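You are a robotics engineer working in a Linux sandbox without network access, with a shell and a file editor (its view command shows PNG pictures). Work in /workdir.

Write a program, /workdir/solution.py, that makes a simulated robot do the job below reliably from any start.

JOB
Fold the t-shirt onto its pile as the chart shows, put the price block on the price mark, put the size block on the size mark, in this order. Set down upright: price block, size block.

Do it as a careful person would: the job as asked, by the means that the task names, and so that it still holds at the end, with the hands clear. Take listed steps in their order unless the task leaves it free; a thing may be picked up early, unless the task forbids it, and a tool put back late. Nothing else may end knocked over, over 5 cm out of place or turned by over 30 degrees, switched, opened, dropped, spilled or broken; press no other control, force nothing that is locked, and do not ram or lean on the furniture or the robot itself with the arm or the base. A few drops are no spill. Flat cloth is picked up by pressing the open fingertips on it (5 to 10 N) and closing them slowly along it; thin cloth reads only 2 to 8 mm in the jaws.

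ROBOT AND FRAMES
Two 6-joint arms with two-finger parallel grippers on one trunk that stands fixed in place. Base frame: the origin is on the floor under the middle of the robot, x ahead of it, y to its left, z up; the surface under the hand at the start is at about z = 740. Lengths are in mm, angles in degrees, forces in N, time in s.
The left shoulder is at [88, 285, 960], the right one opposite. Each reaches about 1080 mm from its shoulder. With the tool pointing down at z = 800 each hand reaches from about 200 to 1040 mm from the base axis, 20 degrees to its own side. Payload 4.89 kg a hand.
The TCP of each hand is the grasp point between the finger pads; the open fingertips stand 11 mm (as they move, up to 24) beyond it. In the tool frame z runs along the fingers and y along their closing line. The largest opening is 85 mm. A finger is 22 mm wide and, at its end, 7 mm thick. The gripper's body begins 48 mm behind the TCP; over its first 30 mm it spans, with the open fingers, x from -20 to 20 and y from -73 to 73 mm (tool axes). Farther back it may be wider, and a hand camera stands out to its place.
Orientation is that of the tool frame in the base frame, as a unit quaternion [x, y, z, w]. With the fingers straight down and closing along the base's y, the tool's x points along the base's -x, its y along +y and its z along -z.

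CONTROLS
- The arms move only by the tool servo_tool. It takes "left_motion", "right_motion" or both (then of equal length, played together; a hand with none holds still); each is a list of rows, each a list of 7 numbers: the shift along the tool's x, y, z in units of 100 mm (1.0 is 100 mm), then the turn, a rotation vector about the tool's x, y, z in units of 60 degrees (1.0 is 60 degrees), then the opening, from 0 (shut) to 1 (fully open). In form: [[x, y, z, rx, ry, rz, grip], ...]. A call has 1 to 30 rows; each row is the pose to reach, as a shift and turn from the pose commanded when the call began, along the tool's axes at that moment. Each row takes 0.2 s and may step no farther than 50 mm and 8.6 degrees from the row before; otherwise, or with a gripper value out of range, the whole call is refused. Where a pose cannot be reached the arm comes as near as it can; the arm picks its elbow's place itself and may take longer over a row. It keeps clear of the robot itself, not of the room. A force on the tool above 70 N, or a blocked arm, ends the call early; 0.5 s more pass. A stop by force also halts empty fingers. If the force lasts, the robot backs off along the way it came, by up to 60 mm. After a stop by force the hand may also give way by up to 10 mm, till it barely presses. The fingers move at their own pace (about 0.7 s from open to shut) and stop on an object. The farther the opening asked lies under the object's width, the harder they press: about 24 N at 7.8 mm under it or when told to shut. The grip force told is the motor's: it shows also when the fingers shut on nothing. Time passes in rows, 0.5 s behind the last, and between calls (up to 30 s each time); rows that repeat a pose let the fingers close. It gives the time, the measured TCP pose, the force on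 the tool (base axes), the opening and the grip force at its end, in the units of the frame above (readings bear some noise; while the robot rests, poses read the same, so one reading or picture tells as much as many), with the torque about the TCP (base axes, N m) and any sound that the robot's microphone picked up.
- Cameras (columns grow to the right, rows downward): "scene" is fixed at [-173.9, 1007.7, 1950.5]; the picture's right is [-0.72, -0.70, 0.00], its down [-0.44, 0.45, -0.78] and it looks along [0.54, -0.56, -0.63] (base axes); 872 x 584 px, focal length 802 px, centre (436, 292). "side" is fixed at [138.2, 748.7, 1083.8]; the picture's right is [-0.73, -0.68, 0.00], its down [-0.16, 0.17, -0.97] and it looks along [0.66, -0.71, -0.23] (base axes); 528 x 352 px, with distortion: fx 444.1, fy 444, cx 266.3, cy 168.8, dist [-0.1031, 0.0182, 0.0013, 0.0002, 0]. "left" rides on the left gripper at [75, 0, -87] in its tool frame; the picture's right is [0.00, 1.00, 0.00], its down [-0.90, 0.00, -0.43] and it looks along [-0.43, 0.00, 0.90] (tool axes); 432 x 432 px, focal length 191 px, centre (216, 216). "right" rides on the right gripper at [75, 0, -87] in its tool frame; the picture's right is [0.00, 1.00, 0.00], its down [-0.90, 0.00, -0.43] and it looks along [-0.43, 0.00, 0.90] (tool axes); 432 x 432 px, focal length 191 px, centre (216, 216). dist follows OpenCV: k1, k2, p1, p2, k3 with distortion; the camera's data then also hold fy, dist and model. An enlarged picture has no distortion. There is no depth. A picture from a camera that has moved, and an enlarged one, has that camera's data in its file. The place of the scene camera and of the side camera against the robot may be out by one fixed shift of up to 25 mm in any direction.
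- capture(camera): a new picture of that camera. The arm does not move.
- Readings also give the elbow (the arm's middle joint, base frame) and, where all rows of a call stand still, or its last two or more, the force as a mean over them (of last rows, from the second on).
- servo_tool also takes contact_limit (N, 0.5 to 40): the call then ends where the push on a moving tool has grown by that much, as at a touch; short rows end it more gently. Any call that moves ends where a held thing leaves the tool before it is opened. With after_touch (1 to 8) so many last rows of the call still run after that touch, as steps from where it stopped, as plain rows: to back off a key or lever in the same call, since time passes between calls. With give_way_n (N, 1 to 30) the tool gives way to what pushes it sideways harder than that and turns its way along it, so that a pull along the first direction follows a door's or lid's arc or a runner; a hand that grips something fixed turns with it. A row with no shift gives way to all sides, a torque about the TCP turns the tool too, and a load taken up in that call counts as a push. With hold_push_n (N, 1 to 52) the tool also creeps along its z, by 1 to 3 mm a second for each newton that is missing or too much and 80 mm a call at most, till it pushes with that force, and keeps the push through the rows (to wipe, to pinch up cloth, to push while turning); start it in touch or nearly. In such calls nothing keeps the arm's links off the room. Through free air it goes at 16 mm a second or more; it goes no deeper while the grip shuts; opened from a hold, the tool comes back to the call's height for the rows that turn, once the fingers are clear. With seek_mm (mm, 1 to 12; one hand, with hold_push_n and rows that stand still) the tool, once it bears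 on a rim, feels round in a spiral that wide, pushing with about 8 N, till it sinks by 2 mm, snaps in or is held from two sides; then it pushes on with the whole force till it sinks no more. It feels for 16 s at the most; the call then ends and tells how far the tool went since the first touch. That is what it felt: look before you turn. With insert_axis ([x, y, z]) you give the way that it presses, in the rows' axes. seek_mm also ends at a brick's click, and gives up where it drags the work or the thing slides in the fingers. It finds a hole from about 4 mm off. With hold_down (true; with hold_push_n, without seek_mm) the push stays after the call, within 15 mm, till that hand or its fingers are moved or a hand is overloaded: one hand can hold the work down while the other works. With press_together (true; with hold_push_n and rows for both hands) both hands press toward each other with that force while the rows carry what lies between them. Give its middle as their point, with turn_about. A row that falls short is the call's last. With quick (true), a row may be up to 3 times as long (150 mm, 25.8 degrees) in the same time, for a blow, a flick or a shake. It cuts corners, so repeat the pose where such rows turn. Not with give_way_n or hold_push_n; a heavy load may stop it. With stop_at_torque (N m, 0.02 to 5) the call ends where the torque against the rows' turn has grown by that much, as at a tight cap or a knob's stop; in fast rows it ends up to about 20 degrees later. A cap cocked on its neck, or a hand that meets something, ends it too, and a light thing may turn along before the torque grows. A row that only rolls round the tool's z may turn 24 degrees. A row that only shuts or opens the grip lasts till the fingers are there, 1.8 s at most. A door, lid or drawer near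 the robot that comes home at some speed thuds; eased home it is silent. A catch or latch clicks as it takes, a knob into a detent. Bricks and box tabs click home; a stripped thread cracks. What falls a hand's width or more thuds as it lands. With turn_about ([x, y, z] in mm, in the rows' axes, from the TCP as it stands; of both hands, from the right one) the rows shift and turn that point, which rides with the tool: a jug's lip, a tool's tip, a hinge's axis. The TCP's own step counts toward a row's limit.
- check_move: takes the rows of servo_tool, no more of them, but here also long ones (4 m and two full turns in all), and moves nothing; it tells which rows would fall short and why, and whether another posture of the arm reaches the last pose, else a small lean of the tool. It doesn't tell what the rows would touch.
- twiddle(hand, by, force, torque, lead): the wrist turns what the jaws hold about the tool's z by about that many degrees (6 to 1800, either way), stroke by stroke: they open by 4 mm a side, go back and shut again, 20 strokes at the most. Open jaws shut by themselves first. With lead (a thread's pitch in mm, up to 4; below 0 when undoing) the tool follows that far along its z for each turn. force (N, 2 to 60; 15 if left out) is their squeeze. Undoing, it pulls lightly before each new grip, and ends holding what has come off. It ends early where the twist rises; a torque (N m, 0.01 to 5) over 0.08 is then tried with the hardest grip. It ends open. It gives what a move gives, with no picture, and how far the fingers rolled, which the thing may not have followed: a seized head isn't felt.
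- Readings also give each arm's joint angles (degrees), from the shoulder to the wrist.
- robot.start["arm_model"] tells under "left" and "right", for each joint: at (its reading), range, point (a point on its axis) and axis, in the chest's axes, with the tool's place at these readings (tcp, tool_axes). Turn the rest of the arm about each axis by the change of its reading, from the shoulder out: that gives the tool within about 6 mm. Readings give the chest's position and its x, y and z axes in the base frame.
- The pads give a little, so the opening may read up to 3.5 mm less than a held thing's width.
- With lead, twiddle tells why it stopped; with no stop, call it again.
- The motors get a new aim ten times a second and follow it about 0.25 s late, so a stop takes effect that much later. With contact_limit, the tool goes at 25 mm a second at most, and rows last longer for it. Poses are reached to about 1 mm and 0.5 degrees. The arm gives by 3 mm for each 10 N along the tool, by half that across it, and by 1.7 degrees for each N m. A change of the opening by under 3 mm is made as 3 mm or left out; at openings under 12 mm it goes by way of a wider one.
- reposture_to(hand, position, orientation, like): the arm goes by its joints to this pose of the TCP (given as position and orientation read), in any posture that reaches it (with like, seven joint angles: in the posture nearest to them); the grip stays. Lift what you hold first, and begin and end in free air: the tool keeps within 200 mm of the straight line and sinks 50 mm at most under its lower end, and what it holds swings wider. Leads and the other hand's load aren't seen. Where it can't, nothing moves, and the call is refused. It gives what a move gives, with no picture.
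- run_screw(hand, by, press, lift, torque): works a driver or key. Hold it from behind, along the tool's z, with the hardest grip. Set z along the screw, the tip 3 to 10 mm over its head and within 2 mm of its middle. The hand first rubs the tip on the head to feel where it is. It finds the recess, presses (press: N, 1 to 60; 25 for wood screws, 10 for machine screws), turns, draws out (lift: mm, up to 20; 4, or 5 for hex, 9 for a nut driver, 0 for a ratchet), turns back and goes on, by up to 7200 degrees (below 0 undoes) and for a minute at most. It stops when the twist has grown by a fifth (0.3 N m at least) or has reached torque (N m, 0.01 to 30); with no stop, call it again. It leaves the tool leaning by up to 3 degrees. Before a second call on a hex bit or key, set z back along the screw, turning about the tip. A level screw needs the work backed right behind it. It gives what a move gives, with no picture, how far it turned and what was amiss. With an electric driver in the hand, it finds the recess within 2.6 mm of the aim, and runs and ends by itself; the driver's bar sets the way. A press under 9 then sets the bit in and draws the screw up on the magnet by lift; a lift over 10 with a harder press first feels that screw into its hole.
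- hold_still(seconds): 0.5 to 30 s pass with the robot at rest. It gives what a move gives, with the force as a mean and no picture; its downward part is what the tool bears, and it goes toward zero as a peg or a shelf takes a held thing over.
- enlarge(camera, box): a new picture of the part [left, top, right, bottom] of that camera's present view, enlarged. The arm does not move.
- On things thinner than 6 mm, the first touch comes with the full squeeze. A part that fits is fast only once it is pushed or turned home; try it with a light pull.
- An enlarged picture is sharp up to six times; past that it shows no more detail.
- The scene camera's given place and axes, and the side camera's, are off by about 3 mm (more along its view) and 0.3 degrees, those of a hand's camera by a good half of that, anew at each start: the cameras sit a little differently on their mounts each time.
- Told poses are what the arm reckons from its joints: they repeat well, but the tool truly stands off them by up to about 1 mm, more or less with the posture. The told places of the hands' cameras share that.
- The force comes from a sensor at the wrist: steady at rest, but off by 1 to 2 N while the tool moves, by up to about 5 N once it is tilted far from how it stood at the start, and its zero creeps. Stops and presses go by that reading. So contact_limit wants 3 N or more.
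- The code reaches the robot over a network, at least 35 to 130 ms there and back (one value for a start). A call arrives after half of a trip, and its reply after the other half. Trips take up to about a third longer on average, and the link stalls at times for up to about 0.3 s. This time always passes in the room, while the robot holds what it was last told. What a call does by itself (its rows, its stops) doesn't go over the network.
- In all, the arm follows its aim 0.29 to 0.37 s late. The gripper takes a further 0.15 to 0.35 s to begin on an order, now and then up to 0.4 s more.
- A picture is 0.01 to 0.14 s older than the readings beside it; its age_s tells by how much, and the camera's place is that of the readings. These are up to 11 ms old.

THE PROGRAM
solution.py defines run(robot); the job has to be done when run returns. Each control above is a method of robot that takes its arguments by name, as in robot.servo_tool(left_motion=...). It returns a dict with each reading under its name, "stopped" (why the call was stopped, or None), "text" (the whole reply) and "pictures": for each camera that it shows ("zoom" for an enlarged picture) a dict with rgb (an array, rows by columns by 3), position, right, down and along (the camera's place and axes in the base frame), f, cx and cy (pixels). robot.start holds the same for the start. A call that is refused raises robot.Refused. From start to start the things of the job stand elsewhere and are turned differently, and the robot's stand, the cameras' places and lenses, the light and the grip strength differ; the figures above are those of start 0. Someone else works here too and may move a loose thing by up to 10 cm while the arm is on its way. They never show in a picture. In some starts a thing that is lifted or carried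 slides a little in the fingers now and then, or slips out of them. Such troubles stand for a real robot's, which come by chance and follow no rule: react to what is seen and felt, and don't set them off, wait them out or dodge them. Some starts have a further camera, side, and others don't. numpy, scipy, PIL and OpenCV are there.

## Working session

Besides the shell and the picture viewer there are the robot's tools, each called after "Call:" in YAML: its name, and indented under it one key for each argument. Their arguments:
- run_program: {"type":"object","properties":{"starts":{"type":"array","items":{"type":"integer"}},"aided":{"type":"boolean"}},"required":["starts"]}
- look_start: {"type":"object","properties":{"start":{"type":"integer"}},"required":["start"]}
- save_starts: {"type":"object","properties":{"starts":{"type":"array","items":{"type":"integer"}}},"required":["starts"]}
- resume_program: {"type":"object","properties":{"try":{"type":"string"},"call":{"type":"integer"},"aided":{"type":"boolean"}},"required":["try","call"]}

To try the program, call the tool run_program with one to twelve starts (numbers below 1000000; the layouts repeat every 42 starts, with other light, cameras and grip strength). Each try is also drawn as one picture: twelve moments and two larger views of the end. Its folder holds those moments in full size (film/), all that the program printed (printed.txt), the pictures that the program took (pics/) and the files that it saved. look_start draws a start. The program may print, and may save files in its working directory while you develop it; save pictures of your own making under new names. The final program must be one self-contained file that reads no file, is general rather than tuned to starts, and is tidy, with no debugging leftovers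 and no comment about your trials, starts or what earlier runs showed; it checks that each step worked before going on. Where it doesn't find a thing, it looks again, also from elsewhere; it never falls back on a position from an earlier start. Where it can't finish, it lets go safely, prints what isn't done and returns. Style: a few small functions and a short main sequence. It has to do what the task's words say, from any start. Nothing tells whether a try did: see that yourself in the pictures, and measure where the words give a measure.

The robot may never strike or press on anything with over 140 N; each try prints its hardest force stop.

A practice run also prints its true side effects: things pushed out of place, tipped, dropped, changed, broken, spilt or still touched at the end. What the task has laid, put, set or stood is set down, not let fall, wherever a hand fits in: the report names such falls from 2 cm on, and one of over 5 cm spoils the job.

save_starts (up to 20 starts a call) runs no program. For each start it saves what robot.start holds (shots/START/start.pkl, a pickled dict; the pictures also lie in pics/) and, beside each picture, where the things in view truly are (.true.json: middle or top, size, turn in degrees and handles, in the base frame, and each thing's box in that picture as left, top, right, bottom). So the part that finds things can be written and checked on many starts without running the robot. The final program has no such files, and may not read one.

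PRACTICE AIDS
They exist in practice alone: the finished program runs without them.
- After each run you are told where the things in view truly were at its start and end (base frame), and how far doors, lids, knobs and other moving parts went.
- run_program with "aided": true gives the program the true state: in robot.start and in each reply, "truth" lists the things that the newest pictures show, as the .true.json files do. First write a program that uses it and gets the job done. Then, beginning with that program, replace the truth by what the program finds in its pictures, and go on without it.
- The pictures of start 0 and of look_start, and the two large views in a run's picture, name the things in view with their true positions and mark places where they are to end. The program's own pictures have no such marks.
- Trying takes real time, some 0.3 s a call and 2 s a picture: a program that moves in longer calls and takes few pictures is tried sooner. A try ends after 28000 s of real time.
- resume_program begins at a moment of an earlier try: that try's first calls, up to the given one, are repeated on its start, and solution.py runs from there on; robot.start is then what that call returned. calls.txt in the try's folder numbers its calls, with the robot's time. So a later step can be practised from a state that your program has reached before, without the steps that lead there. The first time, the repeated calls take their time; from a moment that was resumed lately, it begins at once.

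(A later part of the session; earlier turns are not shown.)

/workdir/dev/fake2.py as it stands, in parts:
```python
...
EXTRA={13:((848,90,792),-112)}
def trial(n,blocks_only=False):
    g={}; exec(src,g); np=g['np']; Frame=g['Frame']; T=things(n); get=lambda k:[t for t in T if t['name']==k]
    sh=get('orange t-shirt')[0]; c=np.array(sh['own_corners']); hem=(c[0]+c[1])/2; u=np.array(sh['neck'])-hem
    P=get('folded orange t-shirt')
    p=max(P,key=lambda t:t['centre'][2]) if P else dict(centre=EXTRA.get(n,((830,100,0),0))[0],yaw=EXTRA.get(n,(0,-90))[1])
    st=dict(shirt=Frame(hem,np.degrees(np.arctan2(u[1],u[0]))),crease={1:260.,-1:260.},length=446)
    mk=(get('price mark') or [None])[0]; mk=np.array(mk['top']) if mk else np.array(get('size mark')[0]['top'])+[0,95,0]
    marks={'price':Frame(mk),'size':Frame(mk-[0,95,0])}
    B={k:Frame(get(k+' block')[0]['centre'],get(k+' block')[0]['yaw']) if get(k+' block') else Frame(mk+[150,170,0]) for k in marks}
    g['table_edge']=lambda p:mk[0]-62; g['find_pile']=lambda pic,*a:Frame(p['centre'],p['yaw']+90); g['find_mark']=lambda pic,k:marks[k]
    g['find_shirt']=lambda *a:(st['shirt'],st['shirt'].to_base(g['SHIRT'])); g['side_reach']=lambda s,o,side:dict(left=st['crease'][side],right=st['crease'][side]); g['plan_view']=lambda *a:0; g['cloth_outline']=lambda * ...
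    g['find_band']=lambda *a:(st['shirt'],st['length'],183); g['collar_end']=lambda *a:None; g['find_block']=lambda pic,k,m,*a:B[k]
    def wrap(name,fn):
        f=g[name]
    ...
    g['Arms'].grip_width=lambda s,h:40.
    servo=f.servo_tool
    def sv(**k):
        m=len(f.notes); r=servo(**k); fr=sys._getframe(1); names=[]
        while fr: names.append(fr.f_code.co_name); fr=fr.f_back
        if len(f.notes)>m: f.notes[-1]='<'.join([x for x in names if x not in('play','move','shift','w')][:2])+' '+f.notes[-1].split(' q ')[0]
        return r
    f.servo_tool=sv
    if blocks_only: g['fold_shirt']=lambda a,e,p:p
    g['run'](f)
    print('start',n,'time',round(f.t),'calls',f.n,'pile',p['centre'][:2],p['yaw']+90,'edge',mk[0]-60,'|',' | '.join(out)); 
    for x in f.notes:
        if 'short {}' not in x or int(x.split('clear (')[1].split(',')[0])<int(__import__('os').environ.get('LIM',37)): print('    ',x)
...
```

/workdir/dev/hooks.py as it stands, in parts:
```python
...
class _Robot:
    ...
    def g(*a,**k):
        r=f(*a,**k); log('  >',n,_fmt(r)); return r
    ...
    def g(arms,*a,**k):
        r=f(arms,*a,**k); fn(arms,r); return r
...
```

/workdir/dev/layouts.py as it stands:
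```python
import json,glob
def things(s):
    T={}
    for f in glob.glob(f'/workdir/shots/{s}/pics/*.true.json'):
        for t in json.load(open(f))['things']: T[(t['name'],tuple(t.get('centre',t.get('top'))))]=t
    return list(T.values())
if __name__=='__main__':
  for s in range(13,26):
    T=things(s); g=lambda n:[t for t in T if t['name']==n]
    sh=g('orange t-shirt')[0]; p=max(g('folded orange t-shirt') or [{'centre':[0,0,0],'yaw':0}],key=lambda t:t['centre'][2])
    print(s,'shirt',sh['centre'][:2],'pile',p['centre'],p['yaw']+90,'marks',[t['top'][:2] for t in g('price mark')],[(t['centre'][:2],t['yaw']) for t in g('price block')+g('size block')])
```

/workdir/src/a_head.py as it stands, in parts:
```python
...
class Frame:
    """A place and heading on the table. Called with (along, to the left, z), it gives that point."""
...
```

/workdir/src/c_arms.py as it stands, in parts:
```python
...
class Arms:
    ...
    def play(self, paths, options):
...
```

Call:
run_program:
  starts: [261,294,296,298,302,319,295,297,299,300,301,307]
  aided: true

```text
start 261: the program ran to its end; ended at 231 s after 125 calls; force stops 0; side effects: none; picture: runs/049_start261/film.png
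truly, at the start (base frame, mm): orange t-shirt middle [848.0, -278.0, 742.0], its own corners (two of the hem, then the upper outer ends) [[612.0, -439.0, 742.0], [621.0, -106.0, 742.0], [969.0, -29.0, 743.0], [957.0, -534.0, 743.0]], the middle of its top edge [1051.0, -284.0, 742.0], 100% lying open; price block middle [643.0, 261.0, 757.0], turned -13.0 degrees; price mark top [647.0, 190.0, 740.0], turned -90.0 degrees; size block middle [786.0, 299.0, 757.0], turned -68.0 degrees; size mark top [647.0, 95.0, 740.0], turned -90.0 degrees; folded orange t-shirt middle [892.0, 118.0, 792.0], turned -83.0 degrees
truly, at the end (base frame, mm): orange t-shirt middle [880.0, 115.0, 813.0], its own corners (two of the hem, then the upper outer ends) [[983.0, 171.0, 812.0], [1002.0, 98.0, 816.0], [876.0, 158.0, 815.0], [899.0, 65.0, 811.0]], the middle of its top edge [981.0, 117.0, 808.0], 29% lying open; price block middle [652.0, 191.0, 757.0], turned -90.0 degrees; price mark top [647.0, 190.0, 740.0], turned -90.0 degrees; size block middle [649.0, 93.0, 757.0], turned -90.0 degrees; size mark top [647.0, 95.0, 740.0], turned -90.0 degrees; folded orange t-shirt middle [892.0, 118.0, 792.0], turned -83.0 degrees; folded orange t-shirt middle [904.0, 123.0, 771.0], turned -81.0 degrees; folded orange t-shirt middle [897.0, 127.0, 750.0], turned -84.0 degrees

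start 294: the program ran to its end; ended at 237 s after 123 calls; force stops 0; side effects: none; picture: runs/049_start294/film.png
truly, at the start (base frame, mm): orange t-shirt middle [866.0, -223.0, 742.0], its own corners (two of the hem, then the upper outer ends) [[636.0, -393.0, 742.0], [633.0, -60.0, 742.0], [978.0, 30.0, 743.0], [984.0, -474.0, 743.0]], the middle of its top edge [1069.0, -221.0, 742.0], 100% lying open; price block middle [665.0, 371.0, 757.0], turned 94.0 degrees; price mark top [647.0, 240.0, 740.0], turned -90.0 degrees; size block middle [803.0, 378.0, 757.0], turned 112.0 degrees; size mark top [647.0, 145.0, 740.0], turned -90.0 degrees; folded orange t-shirt middle [790.0, 176.0, 792.0], turned -79.0 degrees; folded orange t-shirt middle [801.0, 182.0, 771.0], turned -78.0 degrees; folded orange t-shirt middle [795.0, 186.0, 750.0], turned -80.0 degrees
truly, at the end (base frame, mm): orange t-shirt middle [793.0, 182.0, 814.0], its own corners (two of the hem, then the upper outer ends) [[889.0, 242.0, 812.0], [907.0, 192.0, 812.0], [783.0, 226.0, 816.0], [831.0, 146.0, 813.0]], the middle of its top edge [893.0, 199.0, 816.0], 27% lying open; price block middle [647.0, 241.0, 757.0], turned 90.0 degrees; price mark top [647.0, 240.0, 740.0], turned -90.0 degrees; size block middle [647.0, 145.0, 757.0], turned 90.0 degrees; size mark top [647.0, 145.0, 740.0], turned -90.0 degrees; folded orange t-shirt middle [790.0, 176.0, 792.0], turned -79.0 degrees; folded orange t-shirt middle [801.0, 182.0, 771.0], turned -78.0 degrees; folded orange t-shirt middle [795.0, 186.0, 750.0], turned -80.0 degrees; basket tray middle [545.0, -945.0, 978.0], turned 179.0 degrees

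start 296: the program ran to its end; ended at 228 s after 125 calls; force stops 0; side effects: none; picture: runs/049_start296/film.png
truly, at the start (base frame, mm): orange t-shirt middle [867.0, -300.0, 742.0], its own corners (two of the hem, then the upper outer ends) [[634.0, -465.0, 742.0], [637.0, -132.0, 742.0], [984.0, -49.0, 743.0], [980.0, -554.0, 743.0]], the middle of its top edge [1070.0, -302.0, 742.0], 100% lying open; price block middle [702.0, 196.0, 757.0], turned -77.0 degrees; price mark top [647.0, 140.0, 740.0], turned -90.0 degrees; size block middle [765.0, 307.0, 757.0], turned 42.0 degrees; size mark top [647.0, 45.0, 740.0], turned -90.0 degrees
truly, at the end (base frame, mm): orange t-shirt middle [866.0, 69.0, 814.0], its own corners (two of the hem, then the upper outer ends) [[978.0, 97.0, 817.0], [982.0, 36.0, 817.0], [871.0, 111.0, 815.0], [871.0, 17.0, 811.0]], the middle of its top edge [966.0, 75.0, 822.0], 27% lying open; price block middle [648.0, 140.0, 757.0], turned -90.0 degrees; price mark top [647.0, 140.0, 740.0], turned -90.0 degrees; size block middle [651.0, 42.0, 757.0], turned 90.0 degrees; size mark top [647.0, 45.0, 740.0], turned -90.0 degrees; folded orange t-shirt middle [878.0, 70.0, 792.0], turned -89.0 degrees; folded orange t-shirt middle [891.0, 70.0, 771.0], turned -88.0 degrees; folded orange t-shirt middle [882.0, 73.0, 750.0], turned -91.0 degrees

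start 298: the program ran to its end; ended at 242 s after 131 calls; force stops 0; side effects: none; picture: runs/049_start298/film.png
truly, at the start (base frame, mm): orange t-shirt middle [897.0, -301.0, 742.0], its own corners (two of the hem, then the upper outer ends) [[667.0, -471.0, 742.0], [663.0, -138.0, 742.0], [1009.0, -48.0, 743.0], [1014.0, -552.0, 742.0]], the middle of its top edge [1100.0, -299.0, 742.0], 100% lying open; price block middle [694.0, 253.0, 757.0], turned 39.0 degrees; price mark top [697.0, 190.0, 740.0], turned -90.0 degrees; size block middle [800.0, 339.0, 757.0], turned -26.0 degrees; size mark top [697.0, 95.0, 740.0], turned -90.0 degrees; folded orange t-shirt middle [880.0, 131.0, 792.0], turned -86.0 degrees
truly, at the end (base frame, mm): orange t-shirt middle [870.0, 138.0, 814.0], its own corners (two of the hem, then the upper outer ends) [[976.0, 167.0, 813.0], [968.0, 76.0, 820.0], [868.0, 191.0, 816.0], [881.0, 91.0, 811.0]], the middle of its top edge [974.0, 149.0, 810.0], 28% lying open; price block middle [698.0, 192.0, 757.0], turned 90.0 degrees; price mark top [697.0, 190.0, 740.0], turned -90.0 degrees; size block middle [698.0, 97.0, 757.0], turned -90.0 degrees; size mark top [697.0, 95.0, 740.0], turned -90.0 degrees; folded orange t-shirt middle [880.0, 131.0, 792.0], turned -86.0 degrees; folded orange t-shirt middle [892.0, 134.0, 771.0], turned -85.0 degrees; folded orange t-shirt middle [886.0, 137.0, 750.0], turned -88.0 degrees

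start 302: the program ran to its end; ended at 230 s after 125 calls; force stops 0; side effects: none; picture: runs/049_start302/film.png
truly, at the start (base frame, mm): orange t-shirt middle [850.0, -299.0, 742.0], its own corners (two of the hem, then the upper outer ends) [[618.0, -465.0, 742.0], [619.0, -132.0, 742.0], [966.0, -48.0, 743.0], [963.0, -552.0, 743.0]], the middle of its top edge [1053.0, -301.0, 742.0], 100% lying open; price block middle [784.0, 301.0, 757.0], turned -2.0 degrees; price mark top [647.0, 190.0, 740.0], turned -90.0 degrees; size block middle [871.0, 307.0, 757.0], turned 172.0 degrees; size mark top [647.0, 95.0, 740.0], turned -90.0 degrees; folded orange t-shirt middle [801.0, 129.0, 792.0], turned -64.0 degrees; folded orange t-shirt middle [811.0, 127.0, 771.0], turned -63.0 degrees; folded orange t-shirt middle [803.0, 130.0, 750.0], turned -66.0 degrees
truly, at the end (base frame, mm): orange t-shirt middle [803.0, 119.0, 814.0], its own corners (two of the hem, then the upper outer ends) [[881.0, 197.0, 813.0], [912.0, 138.0, 812.0], [788.0, 167.0, 822.0], [845.0, 77.0, 811.0]], the middle of its top edge [899.0, 165.0, 811.0], 27% lying open; price block middle [648.0, 186.0, 757.0], turned -64.0 degrees; price mark top [647.0, 190.0, 740.0], turned -90.0 degrees; size block middle [651.0, 91.0, 757.0], turned -90.0 degrees; size mark top [647.0, 95.0, 740.0], turned -90.0 degrees; folded orange t-shirt middle [801.0, 128.0, 792.0], turned -63.0 degrees; folded orange t-shirt middle [811.0, 127.0, 771.0], turned -62.0 degrees; folded orange t-shirt middle [803.0, 129.0, 750.0], turned -65.0 degrees

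start 319: the program ran to its end; ended at 232 s after 123 calls; force stops 0; side effects: none; picture: runs/049_start319/film.png
truly, at the start (base frame, mm): orange t-shirt middle [837.0, -364.0, 742.0], its own corners (two of the hem, then the upper outer ends) [[618.0, -547.0, 742.0], [594.0, -215.0, 742.0], [933.0, -104.0, 743.0], [970.0, -607.0, 743.0]], the middle of its top edge [1039.0, -349.0, 742.0], 100% lying open; price block middle [643.0, 263.0, 757.0], turned -48.0 degrees; price mark top [647.0, 90.0, 740.0], turned -90.0 degrees; size block middle [732.0, 178.0, 757.0], turned 91.0 degrees; size mark top [647.0, -5.0, 740.0], turned -90.0 degrees; folded orange t-shirt middle [796.0, 1.0, 792.0], turned -87.0 degrees; folded orange t-shirt middle [809.0, 3.0, 771.0], turned -86.0 degrees
truly, at the end (base frame, mm): orange t-shirt middle [790.0, 6.0, 814.0], its own corners (two of the hem, then the upper outer ends) [[900.0, 29.0, 820.0], [905.0, -27.0, 815.0], [786.0, 55.0, 816.0], [808.0, -47.0, 811.0]], the middle of its top edge [891.0, 20.0, 816.0], 27% lying open; price block middle [647.0, 91.0, 757.0], turned -90.0 degrees; price mark top [647.0, 90.0, 740.0], turned -90.0 degrees; size block middle [648.0, -4.0, 757.0], turned 90.0 degrees; size mark top [647.0, -5.0, 740.0], turned -90.0 degrees; folded orange t-shirt middle [799.0, 5.0, 792.0], turned -87.0 degrees; folded orange t-shirt middle [809.0, 3.0, 771.0], turned -86.0 degrees; folded orange t-shirt middle [803.0, 6.0, 750.0], turned -88.0 degrees

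start 295: the program ran to its end; ended at 238 s after 124 calls; force stops 0; side effects: none; picture: runs/049_start295/film.png
truly, at the start (base frame, mm): orange t-shirt middle [849.0, -193.0, 742.0], its own corners (two of the hem, then the upper outer ends) [[626.0, -371.0, 742.0], [610.0, -38.0, 742.0], [951.0, 65.0, 743.0], [976.0, -440.0, 743.0]], the middle of its top edge [1052.0, -183.0, 742.0], 100% lying open; price block middle [663.0, 409.0, 757.0], turned 63.0 degrees; price mark top [647.0, 290.0, 740.0], turned -90.0 degrees; size block middle [752.0, 449.0, 757.0], turned -152.0 degrees; size mark top [647.0, 195.0, 740.0], turned -90.0 degrees; folded orange t-shirt middle [847.0, 211.0, 792.0], turned -86.0 degrees; folded orange t-shirt middle [860.0, 214.0, 771.0], turned -85.0 degrees; folded orange t-shirt middle [854.0, 217.0, 750.0], turned -88.0 degrees
truly, at the end (base frame, mm): orange t-shirt middle [837.0, 214.0, 814.0], its own corners (two of the hem, then the upper outer ends) [[951.0, 262.0, 816.0], [953.0, 187.0, 814.0], [836.0, 256.0, 816.0], [855.0, 157.0, 811.0]], the middle of its top edge [934.0, 224.0, 808.0], 28% lying open; price block middle [644.0, 294.0, 757.0], turned 90.0 degrees; price mark top [647.0, 290.0, 740.0], turned -90.0 degrees; size block middle [644.0, 200.0, 757.0], turned -90.0 degrees; size mark top [647.0, 195.0, 740.0], turned -90.0 degrees; folded orange t-shirt middle [847.0, 211.0, 792.0], turned -86.0 degrees; folded orange t-shirt middle [860.0, 214.0, 771.0], turned -85.0 degrees; folded orange t-shirt middle [854.0, 217.0, 750.0], turned -88.0 degrees; basket tray middle [545.0, -895.0, 978.0], turned 179.0 degrees

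start 297: the program ran to its end; ended at 236 s after 123 calls; force stops 0; side effects: none; picture: runs/049_start297/film.png
truly, at the start (base frame, mm): orange t-shirt middle [835.0, -262.0, 742.0], its own corners (two of the hem, then the upper outer ends) [[608.0, -434.0, 742.0], [600.0, -101.0, 742.0], [944.0, -7.0, 743.0], [956.0, -512.0, 743.0]], the middle of its top edge [1038.0, -257.0, 742.0], 100% lying open; price block middle [794.0, 312.0, 757.0], turned 150.0 degrees; price mark top [647.0, 190.0, 740.0], turned -90.0 degrees; size block middle [657.0, 362.0, 757.0], turned 30.0 degrees; size mark top [647.0, 95.0, 740.0], turned -90.0 degrees; folded orange t-shirt middle [827.0, 129.0, 792.0], turned -86.0 degrees; folded orange t-shirt middle [840.0, 131.0, 771.0], turned -85.0 degrees; folded orange t-shirt middle [834.0, 134.0, 750.0], turned -88.0 degrees
truly, at the end (base frame, mm): orange t-shirt middle [815.0, 136.0, 814.0], its own corners (two of the hem, then the upper outer ends) [[918.0, 168.0, 817.0], [932.0, 95.0, 813.0], [809.0, 186.0, 816.0], [839.0, 93.0, 810.0]], the middle of its top edge [914.0, 149.0, 811.0], 28% lying open; price block middle [648.0, 195.0, 757.0], turned 90.0 degrees; price mark top [647.0, 190.0, 740.0], turned -90.0 degrees; size block middle [650.0, 97.0, 757.0], turned 90.0 degrees; size mark top [647.0, 95.0, 740.0], turned -90.0 degrees; folded orange t-shirt middle [827.0, 129.0, 792.0], turned -86.0 degrees; folded orange t-shirt middle [840.0, 131.0, 771.0], turned -85.0 degrees; folded orange t-shirt middle [834.0, 134.0, 750.0], turned -88.0 degrees

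start 299: the program ran to its end; ended at 237 s after 123 calls; force stops 0; side effects: none; picture: runs/049_start299/film.png
truly, at the start (base frame, mm): orange t-shirt middle [856.0, -284.0, 742.0], its own corners (two of the hem, then the upper outer ends) [[629.0, -456.0, 742.0], [620.0, -124.0, 742.0], [964.0, -29.0, 742.0], [978.0, -533.0, 743.0]], the middle of its top edge [1059.0, -278.0, 742.0], 100% lying open; price block middle [878.0, 341.0, 757.0], turned 94.0 degrees; price mark top [647.0, 190.0, 740.0], turned -90.0 degrees; size block middle [618.0, 264.0, 757.0], turned -87.0 degrees; size mark top [647.0, 95.0, 740.0], turned -90.0 degrees; folded orange t-shirt middle [806.0, 144.0, 792.0], turned -109.0 degrees; folded orange t-shirt middle [814.0, 137.0, 771.0], turned -108.0 degrees; folded orange t-shirt middle [809.0, 146.0, 750.0], turned -110.0 degrees
truly, at the end (base frame, mm): orange t-shirt middle [794.0, 154.0, 814.0], its own corners (two of the hem, then the upper outer ends) [[910.0, 140.0, 815.0], [885.0, 84.0, 813.0], [819.0, 201.0, 816.0], [785.0, 92.0, 811.0]], the middle of its top edge [894.0, 127.0, 809.0], 27% lying open; price block middle [649.0, 192.0, 757.0], turned 72.0 degrees; price mark top [647.0, 190.0, 740.0], turned -90.0 degrees; size block middle [650.0, 97.0, 757.0], turned -90.0 degrees; size mark top [647.0, 95.0, 740.0], turned -90.0 degrees; folded orange t-shirt middle [806.0, 144.0, 792.0], turned -109.0 degrees; folded orange t-shirt middle [814.0, 137.0, 771.0], turned -108.0 degrees; folded orange t-shirt middle [809.0, 146.0, 750.0], turned -110.0 degrees

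start 300: the program ran to its end; ended at 233 s after 124 calls; force stops 0; side effects: none; picture: runs/049_start300/film.png
truly, at the start (base frame, mm): orange t-shirt middle [840.0, -281.0, 742.0], its own corners (two of the hem, then the upper outer ends) [[616.0, -458.0, 742.0], [601.0, -125.0, 742.0], [943.0, -24.0, 743.0], [966.0, -528.0, 743.0]], the middle of its top edge [1043.0, -272.0, 742.0], 100% lying open; price block middle [666.0, 284.0, 757.0], turned -170.0 degrees; price mark top [647.0, 190.0, 740.0], turned -90.0 degrees; size block middle [775.0, 318.0, 757.0], turned 53.0 degrees; size mark top [647.0, 95.0, 740.0], turned -90.0 degrees; folded orange t-shirt middle [860.0, 139.0, 792.0], turned -80.0 degrees; folded orange t-shirt middle [872.0, 144.0, 771.0], turned -79.0 degrees; folded orange t-shirt middle [865.0, 149.0, 750.0], turned -82.0 degrees
truly, at the end (base frame, mm): orange t-shirt middle [859.0, 134.0, 813.0], its own corners (two of the hem, then the upper outer ends) [[960.0, 187.0, 813.0], [978.0, 123.0, 813.0], [855.0, 180.0, 816.0], [886.0, 93.0, 811.0]], the middle of its top edge [961.0, 149.0, 808.0], 28% lying open; price block middle [647.0, 192.0, 757.0], turned -90.0 degrees; price mark top [647.0, 190.0, 740.0], turned -90.0 degrees; size block middle [650.0, 95.0, 757.0], turned 90.0 degrees; size mark top [647.0, 95.0, 740.0], turned -90.0 degrees; folded orange t-shirt middle [860.0, 139.0, 792.0], turned -80.0 degrees; folded orange t-shirt middle [872.0, 144.0, 771.0], turned -79.0 degrees; folded orange t-shirt middle [865.0, 149.0, 750.0], turned -82.0 degrees

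start 301: the program ran to its end; ended at 238 s after 124 calls; force stops 0; side effects: none; picture: runs/049_start301/film.png
truly, at the start (base frame, mm): orange t-shirt middle [850.0, -287.0, 742.0], its own corners (two of the hem, then the upper outer ends) [[617.0, -452.0, 742.0], [620.0, -119.0, 742.0], [967.0, -36.0, 743.0], [963.0, -541.0, 743.0]], the middle of its top edge [1053.0, -289.0, 742.0], 100% lying open; price block middle [843.0, 335.0, 757.0], turned -28.0 degrees; price mark top [647.0, 190.0, 740.0], turned -90.0 degrees; size block middle [711.0, 329.0, 757.0], turned -43.0 degrees; size mark top [647.0, 95.0, 740.0], turned -90.0 degrees; folded orange t-shirt middle [854.0, 158.0, 792.0], turned -99.0 degrees; folded orange t-shirt middle [864.0, 149.0, 771.0], turned -98.0 degrees; folded orange t-shirt middle [858.0, 154.0, 750.0], turned -100.0 degrees
truly, at the end (base frame, mm): orange t-shirt middle [846.0, 165.0, 813.0], its own corners (two of the hem, then the upper outer ends) [[959.0, 168.0, 813.0], [943.0, 109.0, 812.0], [861.0, 212.0, 815.0], [854.0, 106.0, 812.0]], the middle of its top edge [948.0, 151.0, 810.0], 28% lying open; price block middle [648.0, 191.0, 757.0], turned -90.0 degrees; price mark top [647.0, 190.0, 740.0], turned -90.0 degrees; size block middle [648.0, 97.0, 757.0], turned -90.0 degrees; size mark top [647.0, 95.0, 740.0], turned -90.0 degrees; folded orange t-shirt middle [855.0, 158.0, 792.0], turned -99.0 degrees; folded orange t-shirt middle [864.0, 149.0, 771.0], turned -98.0 degrees; folded orange t-shirt middle [858.0, 154.0, 750.0], turned -100.0 degrees

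start 307: the program ran to its end; ended at 234 s after 124 calls; force stops 0; side effects: none; picture: runs/049_start307/film.png
truly, at the start (base frame, mm): orange t-shirt middle [846.0, -417.0, 742.0], its own corners (two of the hem, then the upper outer ends) [[606.0, -571.0, 742.0], [623.0, -238.0, 742.0], [974.0, -171.0, 743.0], [947.0, -675.0, 743.0]], the middle of its top edge [1048.0, -427.0, 742.0], 100% lying open; price block middle [787.0, 254.0, 757.0], turned 83.0 degrees; price mark top [647.0, 90.0, 740.0], turned -90.0 degrees; size block middle [718.0, 252.0, 757.0], turned -154.0 degrees; size mark top [647.0, -5.0, 740.0], turned -90.0 degrees; folded orange t-shirt middle [856.0, 72.0, 792.0], turned -113.0 degrees; folded orange t-shirt middle [863.0, 68.0, 771.0], turned -111.0 degrees; folded orange t-shirt middle [859.0, 77.0, 750.0], turned -114.0 degrees
truly, at the end (base frame, mm): orange t-shirt middle [855.0, 76.0, 814.0], its own corners (two of the hem, then the upper outer ends) [[972.0, 66.0, 816.0], [944.0, 26.0, 813.0], [878.0, 107.0, 816.0], [860.0, 12.0, 814.0]], the middle of its top edge [946.0, 40.0, 817.0], 27% lying open; price block middle [647.0, 88.0, 757.0], turned 90.0 degrees; price mark top [647.0, 90.0, 740.0], turned -90.0 degrees; size block middle [647.0, -7.0, 757.0], turned -90.0 degrees; size mark top [647.0, -5.0, 740.0], turned -90.0 degrees; folded orange t-shirt middle [856.0, 72.0, 792.0], turned -113.0 degrees; folded orange t-shirt middle [863.0, 68.0, 771.0], turned -111.0 degrees; folded orange t-shirt middle [859.0, 77.0, 750.0], turned -114.0 degrees
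```

```bash
cd /workdir; for d in runs/049*; do echo $d $(grep bias $d/log.txt) $(grep table_edge $d/log.txt); grep "scoop_up<turn" $d/log.txt | grep -n stopped | cut -c1-330; cat $d/printed.txt; done; grep -B3 "piles" runs/049_start319/log.txt | grep -v "truth\|^--" | cut -c1-150 | grep "piles\|capture" | paste - - | head -30; cd dev;  python3 an1.py '../runs/049*'; python3 tv4.py '../runs/049*';  python3 scan.py '../runs/049*/scan*'
```

```text
runs/049_start261 bias 0 > table_edge 591
runs/049_start294 bias 6 > table_edge 584
runs/049_start295 bias 0 > table_edge 580
runs/049_start296 bias 8 > table_edge 587
1:[78] scoop_up<turn_onto_pile t=145 | l [599 -89 753] e[  0.7   0.9 -37.5] F[ 1.8  0.9 -2.1] w85.1 f0.6 | r [ 595 -237  756] e[ -1.4   0.  -35.5] F[-0.4 -0.2 -1.3] w85.1 f0.1 stopped in row 3 (left hand): the force on the tool changed by as much as was asked; the commanded pose now lies on the row's line, as far along as the to
runs/049_start297 bias 0 > table_edge 586
runs/049_start298 bias 10 > table_edge 634
1:[78] scoop_up<turn_onto_pile t=148 | l [648 -78 752] e[ -1.3   0.3 -38.4] F[-0.8 -0.5 -2. ] w85.3 f0.3 | r [ 650 -226  753] e[  0.5  -1.  -38.6] F[-1.6 -0.2 -5.3] w85.3 f0.5 stopped in row 4 (left hand): the force on the tool changed by as much as was asked; the commanded pose now lies on the row's line, as far along as the to
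2:[79] scoop_up<turn_onto_pile t=150 | l [643 -79 762] e[ -0.   -0.5 -28.7] F[-0.3 -1.  -0.1] w85.3 f0.0 | r [ 643 -225  764] e[ -0.    0.6 -27.1] F[-0.8 -0.2 -2.4] w85.3 f0.1 stopped in row 4 (left hand): the force on the tool changed by as much as was asked; the commanded pose now lies on the row's line, as far along as the to
runs/049_start299 bias 0 > table_edge 587
runs/049_start300 bias 0 > table_edge 585
runs/049_start301 bias 0 > table_edge 587
runs/049_start302 bias 13 > table_edge 587
1:[78] scoop_up<turn_onto_pile t=141 | l [602 -69 751] e[ -0.9   0.8 -39.7] F[-1.3  2.9 -2.9] w85.1 f0.1 | r [ 600 -217  752] e[  0.2   0.1 -39. ] F[-1.2 -0.5 -4.8] w85.1 f0.1 stopped in row 4 (right hand): the force on the tool changed by as much as was asked; the commanded pose now lies on the row's line, as far along as the t
2:[79] scoop_up<turn_onto_pile t=143 | l [598 -70 754] e[  0.3   0.1 -37.4] F[-0.9  3.8 -2.7] w85.1 f0.4 | r [ 594 -217  758] e[ -0.   -0.2 -33.4] F[ 0.6 -0.6 -0.2] w85.1 f0.0 stopped in row 3 (left hand): the force on the tool changed by as much as was asked; the commanded pose now lies on the row's line, as far along as the to
runs/049_start307 bias 0 > table_edge 585
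runs/049_start319 bias 0 > table_edge 587
[3] capture left	   piles [[802, 6, 750], [809, 3, 771], [796, 1, 792]]
[5] capture left	   piles [[802, 6, 750], [809, 3, 771], [796, 1, 792]]
[8] capture right	   piles [[802, 6, 750], [809, 3, 771], [796, 1, 792]]
[15] capture right	   piles [[802, 6, 750], [809, 3, 771], [796, 1, 792]]
[24] capture right	   piles [[802, 6, 750], [809, 3, 771], [796, 1, 792]]
[32] capture right	   piles [[803, 6, 750], [809, 3, 771], [799, 5, 792]]
[41] capture right	   piles [[803, 6, 750], [809, 3, 771], [799, 5, 792]]
[43] capture right	   piles [[803, 6, 750], [809, 3, 771], [799, 5, 792]]
[50] capture right	   piles [[803, 6, 750], [809, 3, 771], [799, 5, 792]]
[58] capture right	   piles [[803, 6, 750], [809, 3, 771], [799, 5, 792]]
[63] capture right	   piles [[803, 6, 750], [809, 3, 771], [799, 5, 792]]
[65] capture right	   piles [[803, 6, 750], [809, 3, 771], [799, 5, 792]]
[72] capture right	   piles [[803, 6, 750], [809, 3, 771], [799, 5, 792]]
[76] capture left	   piles [[803, 6, 750], [809, 3, 771], [799, 5, 792]]
[86] capture left	   piles [[803, 6, 750], [809, 3, 771], [799, 5, 792]]
[97] capture left	   piles [[803, 6, 750], [809, 3, 771], [799, 5, 792]]
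[99] capture left	   piles [[803, 6, 750], [809, 3, 771], [799, 5, 792]]
[108] capture left	   piles [[803, 6, 750], [809, 3, 771], [799, 5, 792]]
[110] capture left	   piles [[803, 6, 750], [809, 3, 771], [799, 5, 792]]
[112] capture left	   piles [[803, 6, 750], [809, 3, 771], [799, 5, 792]]
[121] capture left	   piles [[803, 6, 750], [809, 3, 771], [799, 5, 792]]
[123] capture left	   piles [[803, 6, 750], [809, 3, 771], [799, 5, 792]]
049 261 before: sides 0.9 -0.9 fold 1.0 | after: fit [-3. -3.] 2.3 share 0.80 edges [0.4 0.3 1.4] kite [-39.  -3.] -3.4
049 294 before: sides 0.8 0.7 fold -0.0 | after: fit [9. 5.] 2.2 share 1.00 edges [ 2.8  3.8 -0.5] kite [-24.  -7.] -3.1
049 295 before: sides -1.9 0.8 fold 1.3 | after: fit [1. 2.] 0.9 share 0.88 edges [-2.5 -1.6 -0.8] kite [-41.  12.] 4.4
049 296 before: sides -2.3 1.8 fold -0.7 | after: fit [-8.  4.] -2.1 share 0.87 edges [0.  1.2 1.5] kite [-39.   7.] 8.3
049 297 before: sides 0.9 -0.1 fold -0.7 | after: fit [1. 0.] -0.5 share 0.69 edges [ 1.5 -3.1 -0.1] kite [-40.   9.] -1.2
049 298 before: sides 0.5 0.2 fold 0.3 | after: fit [-5.  4.] 2.4 share 0.82 edges [-1.1 -4.1  0.5] kite [-32.  13.] 3.1
049 299 before: sides -0.5 -1.7 fold -1.1 | after: fit [-1.  4.] -1.3 share 0.88 edges [-0.5 -2.1 -1.5] kite [-39.  13.] -3.3
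049 300 before: sides -0.7 -1.8 fold -1.5 | after: fit [1. 1.] 0.2 share 0.95 edges [2.8 2.3 0.5] kite [-28.  -7.] 0.3
049 301 before: sides -1.3 -0.5 fold 0.8 | after: fit [-1.  4.] -2.3 share 0.96 edges [-3.4 -4.4 -1.7] kite [-36.  11.] -2.6
049 302 before: sides 0.3 -1.9 fold 2.2 | after: fit [ 5. -1.] -0.6 share 0.89 edges [0.7 2.  0.1] kite [-24.  -7.] -1.1
049 307 before: sides 0.1 -0.9 fold -1.5 | after: fit [-3.  2.] -0.4 share 0.99 edges [ 2.5 -0.3 -1.9] kite [-30.   8.] -1.6
049 319 before: sides 0.0 -0.6 fold 0.2 | after: fit [-2.  1.] -1.1 share 0.98 edges [-0.1 -2.7  0.4] kite [-36.   8.] 5.4
261 miss [-5. -7. -4. 11.]
294 miss [ 7. -1. 10. 10.]
295 miss [ 1.  1. -1.  8.]
296 miss [-8. -3. -2.  7.]
297 miss [  2.  -2. -10.  16.]
298 miss [-5. -6. -7. 11.]
299 miss [  1.   4. -12.   2.]
300 miss [-1. -8.  2.  2.]
301 miss [-1. -0. -7.  9.]
302 miss [  6. -10.   3.  -1.]
307 miss [-6.  0. -2.  5.]
319 miss [-2. -2. -5.  2.]
049/261_096_pile z pct 5,25,50,75,95,99.5: [ 6. 12. 17. 22. 24. 35.]
049/294_094_pile z pct 5,25,50,75,95,99.5: [10. 17. 22. 24. 29. 30.]
049/295_095_pile z pct 5,25,50,75,95,99.5: [14. 24. 29. 35. 40. 41.]
049/296_097_pile z pct 5,25,50,75,95,99.5: [12. 22. 28. 34. 38. 53.]
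049/297_095_pile z pct 5,25,50,75,95,99.5: [ 6. 16. 20. 26. 35. 38.]
049/298_098_pile z pct 5,25,50,75,95,99.5: [14. 20. 26. 30. 36. 38.]
049/299_094_pile z pct 5,25,50,75,95,99.5: [ 8. 14. 18. 24. 28. 29.]
049/300_095_pile z pct 5,25,50,75,95,99.5: [12. 20. 23. 28. 34. 36.]
049/301_095_pile z pct 5,25,50,75,95,99.5: [ 6. 12. 17. 22. 24. 26.]
049/302_096_pile z pct 5,25,50,75,95,99.5: [10. 16. 20. 28. 35. 38.]
049/307_096_pile z pct 5,25,50,75,95,99.5: [16. 22. 26. 29. 34. 62.]
049/319_095_pile z pct 5,25,50,75,95,99.5: [11. 18. 23. 28. 30. 32.]
```

View /workdir/dev/t.png

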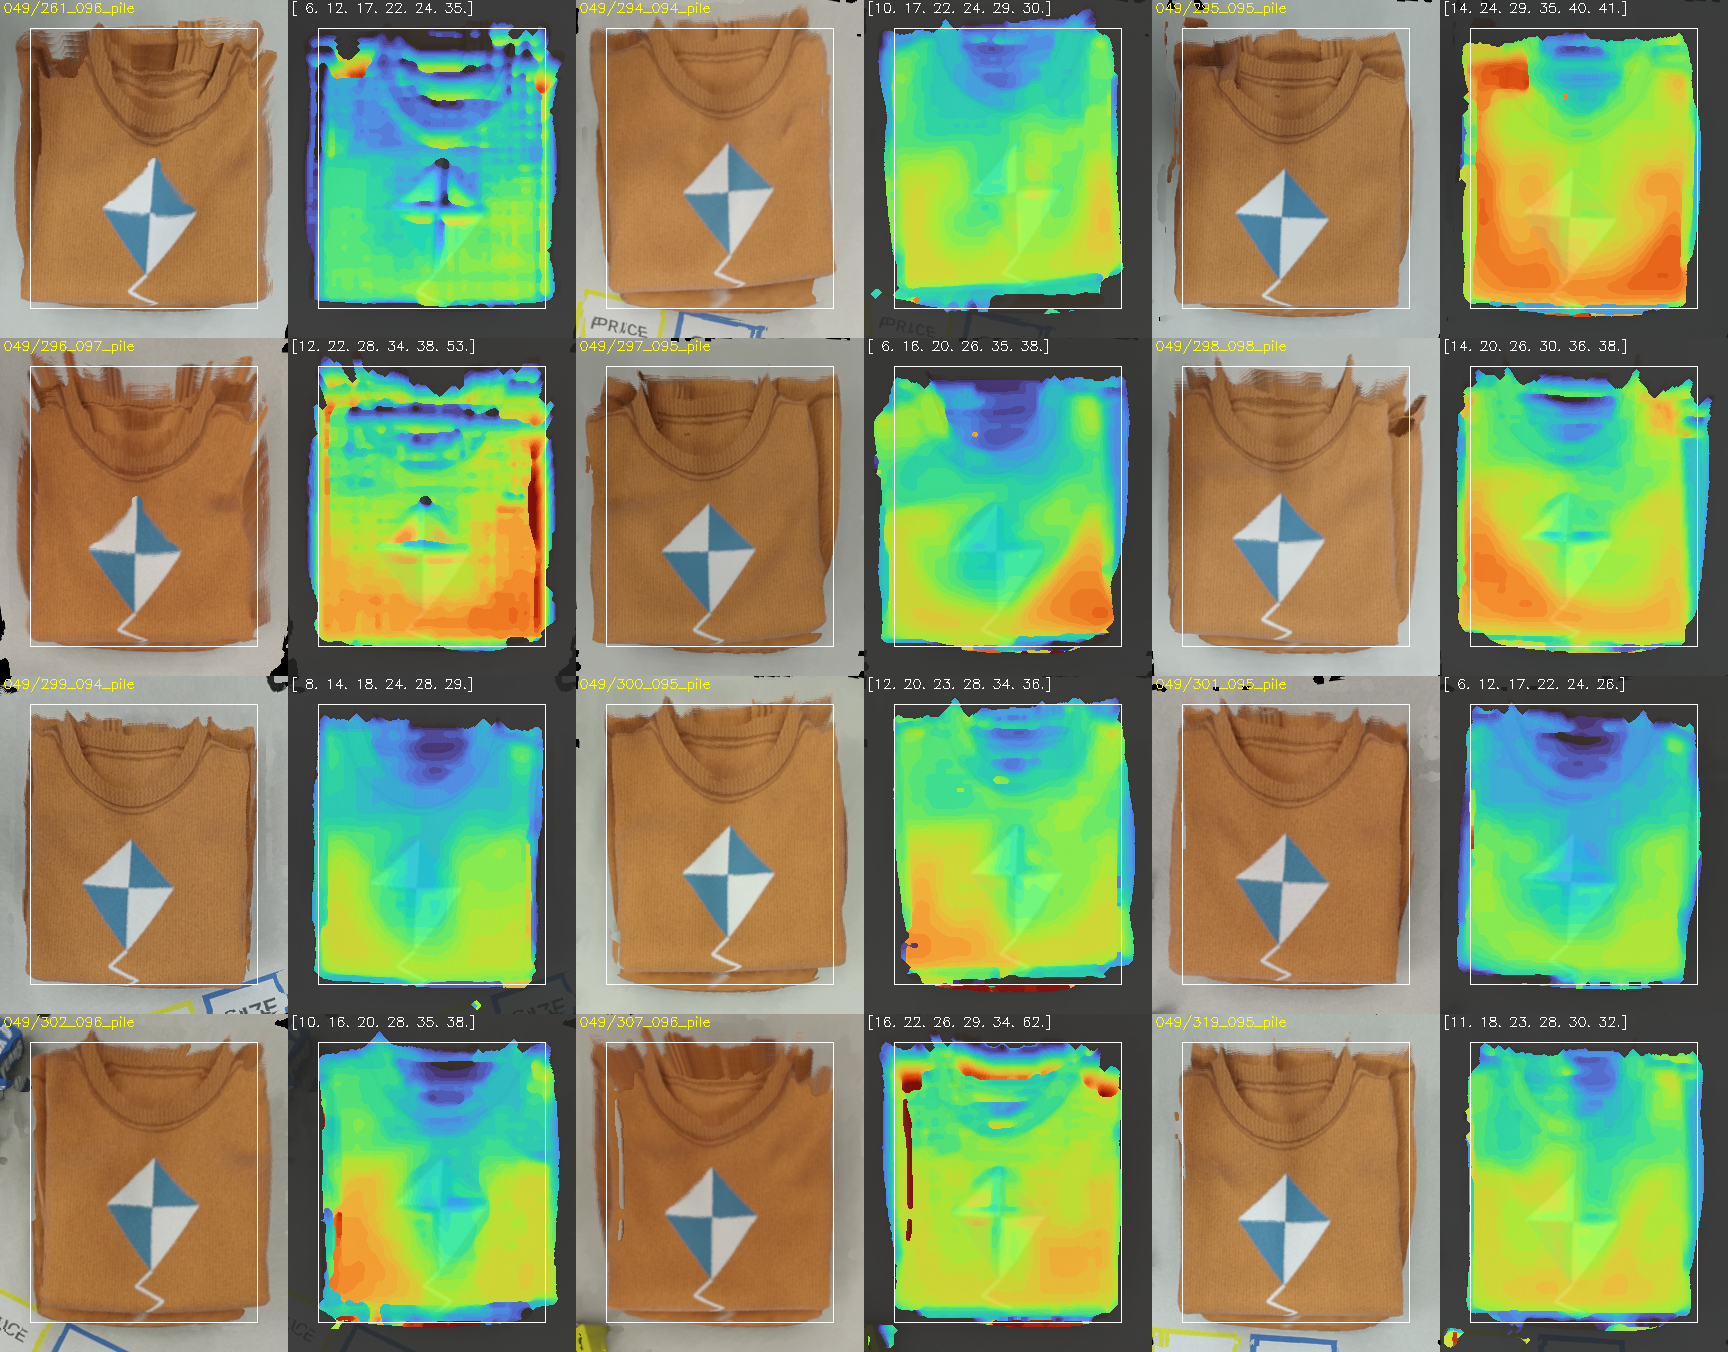

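```bash
cd /workdir/dev; python3 hn.py '../runs/049*' | sed 's/.*| L\(2[0-9]*\) W\(.*\)| LAID/L\1 W\2 LAID/'; for r in 045 046 048 049; do python3 hn.py "../runs/$r*" | grep -o "d -\?[0-9]*$" | tr -d 'd' | tr '\n' ' '; echo; done; cat hn.py; cat fake.py | head -70
```

```text
L217 W191 h[197 -43][201  38] n[204  12]  LAID top 32 h[207  42][215 -33] n[197 -12] d 14
L218 W182 h[201 -41][203  20] n[204   6]  LAID top 33 h[224  43][231 -10] n[219   0] d 9
L207 W176 h[204 -31][198  32] n[195  -4]  LAID top 37 h[221  42][217 -33] n[201   6] d 18
L215 W183 h[201 -24][202  37] n[203  -7]  LAID top 36 h[211  26][213 -35] n[198   4] d 14
L218 W189 h[196 -22][199  45] n[202  -6]  LAID top 41 h[204  28][212 -46] n[198   9] d 10
L225 W191 h[194 -29][183  58] n[209 -10]  LAID top 38 h[211  27][196 -64] n[207   9] d -4
L214 W170 h[203 -28][199  37] n[203  -9]  LAID top 33 h[211  26][205 -35] n[200   8] d 8
L210 W182 h[195 -29][197  37] n[199  11]  LAID top 35 h[219  31][225 -35] n[213  -6] d 9
L222 W180 h[201 -21][196  40] n[211  -4]  LAID top 30 h[214  23][206 -38] n[205   4] d 5
L220 W178 h[198 -28][194  41] n[210   7]  LAID top 37 h[215  29][215 -38] n[216  -8] d -2
L220 W181 h[205 -40][200  16] n[210  -8]  LAID top 32 h[222  38][211 -10] n[207   4] d 9
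L215 W181 h[202 -24][201  42] n[201  -6]  LAID top 32 h[213  19][214 -37] n[203  11] d 10
 14  3  23  16  16  17  9  6  15  8  19  5 
 22  24  13  9  15  3  1  10  16  16  27  10 
 -4  8  -2  16  15  7  17  9  9  13  7 
 14  9  18  14  10  -4  8  9  5  -2  9  10 
import re,glob,sys
from an1 import *
for d in sorted(glob.glob(sys.argv[1])):
    L=open(d+'/log.txt').read().split('\n'); out=[]; last=None; pile=None; done=False
    for i,l in enumerate(L):
        if l.startswith('   truth'):
            m=re.match(r'   truth ([\d.]+) (\[\[.*\]\]) (\[.*\])',l); last=(float(m[1]),np.array(eval(m[2])),np.array(eval(m[3])))
        m=re.search(r'find_band \(F\(([-\d]+),([-\d]+),([-\d.]+)\) ([\d.]+) ([\d.]+)',l)
        if m:
            f=Frame([float(m[1]),float(m[2])],float(m[3])); h=f.to_local(last[1][:2]); n=f.to_local(last[2])
            s=f'L{float(m[4]):.0f} W{float(m[5]):.0f} h{h[0].round().astype(int)}{h[1].round().astype(int)} n{n.round().astype(int)}'
            if float(m[4])<300 and (not out or out[-1][:3]!=s[:3] or abs(f.yaw+90)>20): out.append(s)
        m=re.search(r'pile fold end F\(([-\d]+),([-\d]+),([-\d.]+)\)',l)
        if m:
            f=Frame([float(m[1]),float(m[2])],float(m[3])); h=f.to_local(last[1][:2]); n=f.to_local(last[2])
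            out.append(f'LAID top {last[0]-802:.0f} h{h[0].round().astype(int)}{h[1].round().astype(int)} n{n.round().astype(int)} d {h[:,0].mean()-n[0]:.0f}')
    print(d[-3:],' | '.join(out))
"kinematic stand-in for the robot: checks reach, row limits and arm clearance"
import sys,json,runpy,io,contextlib,os
os.environ['FAKE_ROBOT']='1'
from col import *
class Refused(Exception): pass
def ext(w): return 11+57*(np.sqrt(1-(w/114-.103)**2)-.766)
from col import segd
class Fake:
    Refused=Refused
    def __init__(s,n):
        s.start=pickle.load(open(f'/workdir/shots/{n}/start.pkl','rb')); T={}
        for c in s.start['pictures']:
            for t in json.load(open(f'/workdir/shots/{n}/pics/000_{c}.true.json'))['things']: T[(t['name'],tuple(t.get('centre',t.get('top'))))]=t
        s.truth=s.start['truth']=list(T.values()); s.t=0; s.n=0; s.notes=[]
        s.P={h:np.array(s.start[h+'_position']) for h in('left','right')}; s.R={h:Ro.from_quat(s.start[h+'_orientation']).as_matrix() for h in s.P}
        s.w={h:85. for h in s.P}; s.q={h:np.array(s.start[h+'_joint angles'])[J] for h in s.P}; s.F={h:[0,0,0] for h in s.P}
    def reply(s,stopped=None):
        r={'clock':s.t,'stopped':stopped,'text':'','pictures':{},'truth':s.truth}
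        for h in s.P: r.update({h+'_position':list(map(float,s.P[h].round(1))),h+'_orientation':list(Ro.from_matrix(s.R[h]).as_quat()),h+'_grip_width':max(s.w[h],3.),h+'_finger_force':0,h+'_contact_force':s.F[h],h+'_mean force':s.F[h],h+'_joint angles':list(np.insert(s.q[h],2,0))})
        return r
    edge=600
    def low(s,h): return s.P[h][2]+s.R[h][2,2]*ext(s.w[h])-11*abs(s.R[h][2,0])-(s.w[h]/2+7)*abs(s.R[h][2,1])
    def servo_tool(s,left_motion=None,right_motion=None,**kw):
        s.n+=1; M={h:m for h,m in(('left',left_motion),('right',right_motion)) if m is not None}
        P0={h:s.P[h].copy() for h in M};R0={h:s.R[h].copy() for h in M}; n=len(list(M.values())[0]); assert n<=30
        worst=(999,); short={}; stop=None; k=3 if kw.get('quick') else 1
        for h,m in M.items():
            pr=np.zeros(7)
            for i,r in enumerate(np.array(m)):
                if np.linalg.norm(r[:3]-pr[:3])>.5*k or np.degrees((Ro.from_rotvec(r[3:6]*60,degrees=True)*Ro.from_rotvec(pr[3:6]*60,degrees=True).inv()).magnitude())>(8.6*k if np.abs(r[3:5]-pr[3:5]).max()>1e-3 else 24): raise Refused(f'call {s.n} {h} row {i} too long')
                pr=r
        for i in range(n):
            for h,m in M.items():
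                r=np.array(m[i]); s.P[h]=P0[h]+R0[h]@r[:3]*100; s.R[h]=R0[h]@Ro.from_rotvec(r[3:6]*60,degrees=True).as_matrix(); s.w[h]=r[6]*85
                s.F[h]=[0,0,0]
                if kw.get('hold_push_n') or (kw.get('contact_limit') and s.low(h)<742):
                    s.P[h]+=s.R[h][:,2]*(s.low(h)-742)/max(.3,-s.R[h][2,2]); s.F[h]=[0,0,7]
                    if kw.get('contact_limit'): stop='the force on the tool changed'
                s.q[h],e=ik(h,s.P[h],s.R[h],s.q[h],it=25)
                if e>2: short[h]=max(short.get(h,0),round(e))
                for nm,(a,b,rad) in caps(h,s.q[h],s.w[h]).items():
                    if nm!='fing' and any(p[2]-rad<745 and p[0]>s.edge-rad for p in(a,b)): short[h+' '+nm]='low'
                C=caps(h,s.q[h]); sc=min(segd(C['fore'][0],C['fore'][1],C[b][0],C[b][1])-C['fore'][2]-C[b][2] for b in('w3','grip','cam'))
                if sc<34: short[h+' self']=round(sc)
            worst=min(worst,clear(s.q['left'],s.q['right'],s.w['left'],s.w['right'])+(i,)); s.t+=.2
            if stop: break
        s.t+=.5
        if short or worst[0]<48: s.notes.append(f'call {s.n}: short {short} clear {worst} q {s.q["left"].round()} {s.q["right"].round()}')
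        return s.reply(stop)
    def capture(s,camera):
        s.n+=1; r=s.reply(); r['pictures']={camera:s.start['pictures'][camera]}; return r
    def enlarge(s,camera,box):
        s.n+=1; r=s.reply(); r['pictures']={'zoom':s.start['pictures'][camera]}; return r
    def hold_still(s,seconds): s.n+=1; s.t+=seconds; return s.reply()
if __name__=='__main__':
    g=runpy.run_path('/workdir/solution.py')
    for n in [a for a in sys.argv[1:] if a!='-v']:
        f=Fake(int(n)); o=io.StringIO()
        try:
            with contextlib.redirect_stdout(o): g['run'](f)
        finally:
            if '-v' in sys.argv: print(o.getvalue())
            print('start',n,'time',round(f.t),'calls',f.n); print('\n'.join(f.notes))
```

```bash
cd /workdir/dev; cat > pc.py <<'EOF'
"clearance of hands (fingers, body, camera) from the pile and the blocks during the shirt's phases"
import sys,re
src=open('fake2.py').read().split("for a in sys.argv[1:]")[0]
src=src.replace("    if blocks_only:","""    PC={}; play=g['Arms'].play; pile=Frame(p['centre'],p['yaw']+90)
    def pl(s,paths,options):
        fr=sys._getframe(1); names=[]
        while fr: names.append(fr.f_code.co_name); fr=fr.f_back
        if 'fold_shirt' in names and 'lay_on_pile' not in names:
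            key='<'.join([x for x in names if x not in('play','move','shift','w','approach','press','pl','carry')][:2])
            for h,path in paths.items():
                for q in path:
                    c=g['clearance'](g['hand_points'](q),[(pile,(229,189,62))]+[(b,g['BLOCK']) for b in B.values()])
                    if c<PC.get((key,h),(999,))[0]: PC[key,h]=(round(c),q.position.round().astype(int).tolist())
        return play(s,paths,options)
    g['Arms'].play=pl; g['set_block']=lambda *a:None
    if blocks_only:""")
src=src.replace("    print('start',n","    print(n,p['centre'][:2],p['yaw']+90,{k:v for k,v in PC.items() if v[0]<25})\n    if 0: print('start',n").replace("    for x in f.notes:","    for x in [x for x in f.notes if 'scoop' not in x]:")
src=src.replace("def trial(n,blocks_only=False):","def trial(n,blocks_only=False,over=None):").replace("    st=dict(","    if over: p=dict(centre=over[:2],yaw=over[2]-90)\n    st=dict(")
exec(src)
for a in sys.argv[1:]:
    v=[int(x) for x in a.split(',')]; trial(v[0],over=v[1:] or None)
EOF
sed -i 's/kw.get(.contact_limit.) and s.low(h)<742)/kw.get("contact_limit") and len(M)==1 and s.low(h)<742)/' fake.py; for n in $(seq 0 25); do echo $n; done | LIM=32 xargs -P 6 -n 1 python3 pc.py
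```

```text
2 [878.0, 70.0] 1.0 {('release<turn_side_over', 'left'): (13, [767, -153, 793]), ('pinch<turn_hem_over', 'right'): (15, [761, -89, 767])}
3 [827.0, 129.0] 4.0 {}
5 [806.0, 144.0] -19.0 {}
4 [880.0, 131.0] 4.0 {}
0 [790.0, 176.0] 11.0 {}
1 [847.0, 211.0] 4.0 {}
7 [854.0, 158.0] -9.0 {}
10 [761.0, 161.0] -3.0 {}
6 [860.0, 139.0] 10.0 {}
8 [801.0, 129.0] 26.0 {('make_way<look', 'left'): (22, [824, -98, 828]), ('pinch<turn_hem_over', 'right'): (19, [761, -76, 767])}
11 [807.0, 197.0] 7.0 {}
9 [892.0, 118.0] 7.0 {}
13 (848, 90) -22 {}
14 [773.0, 166.0] -6.0 {}
12 [795.0, 112.0] 6.0 {}
16 (830, 100) 0 {}
15 [837.0, 165.0] 15.0 {}
17 [766.0, 144.0] 22.0 {}
18 [768.0, 84.0] 1.0 {('make_way<look', 'left'): (22, [824, -98, 828]), ('release<turn_side_over', 'left'): (24, [767, -153, 793]), ('pinch<turn_hem_over', 'right'): (14, [761, -76, 767])}
19 [805.0, 109.0] 0.0 {}
20 [811.0, 144.0] 2.0 {}
21 [763.0, 127.0] -14.0 {}
23 [833.0, 136.0] 15.0 {}
22 [802.0, 150.0] 12.0 {}
25 [796.0, 1.0] 3.0 {('make_way<look', 'left'): (17, [797, -101, 845]), ('slide<fold_side', 'left'): (-6, [824, -181, 798]), ('pinch<turn_side_over', 'right'): (13, [928, -160, 769]), ('turn_side_over<fold_side', 'left'): (-7, [738, -195, 778]), ('release<turn_side_over', 'left'): (-7, [738, -195, 778]), ('pinch<turn_hem_over', 'right'): (13, [761, -159, 767])}
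24 [852.0, 165.0] 5.0 {}
```

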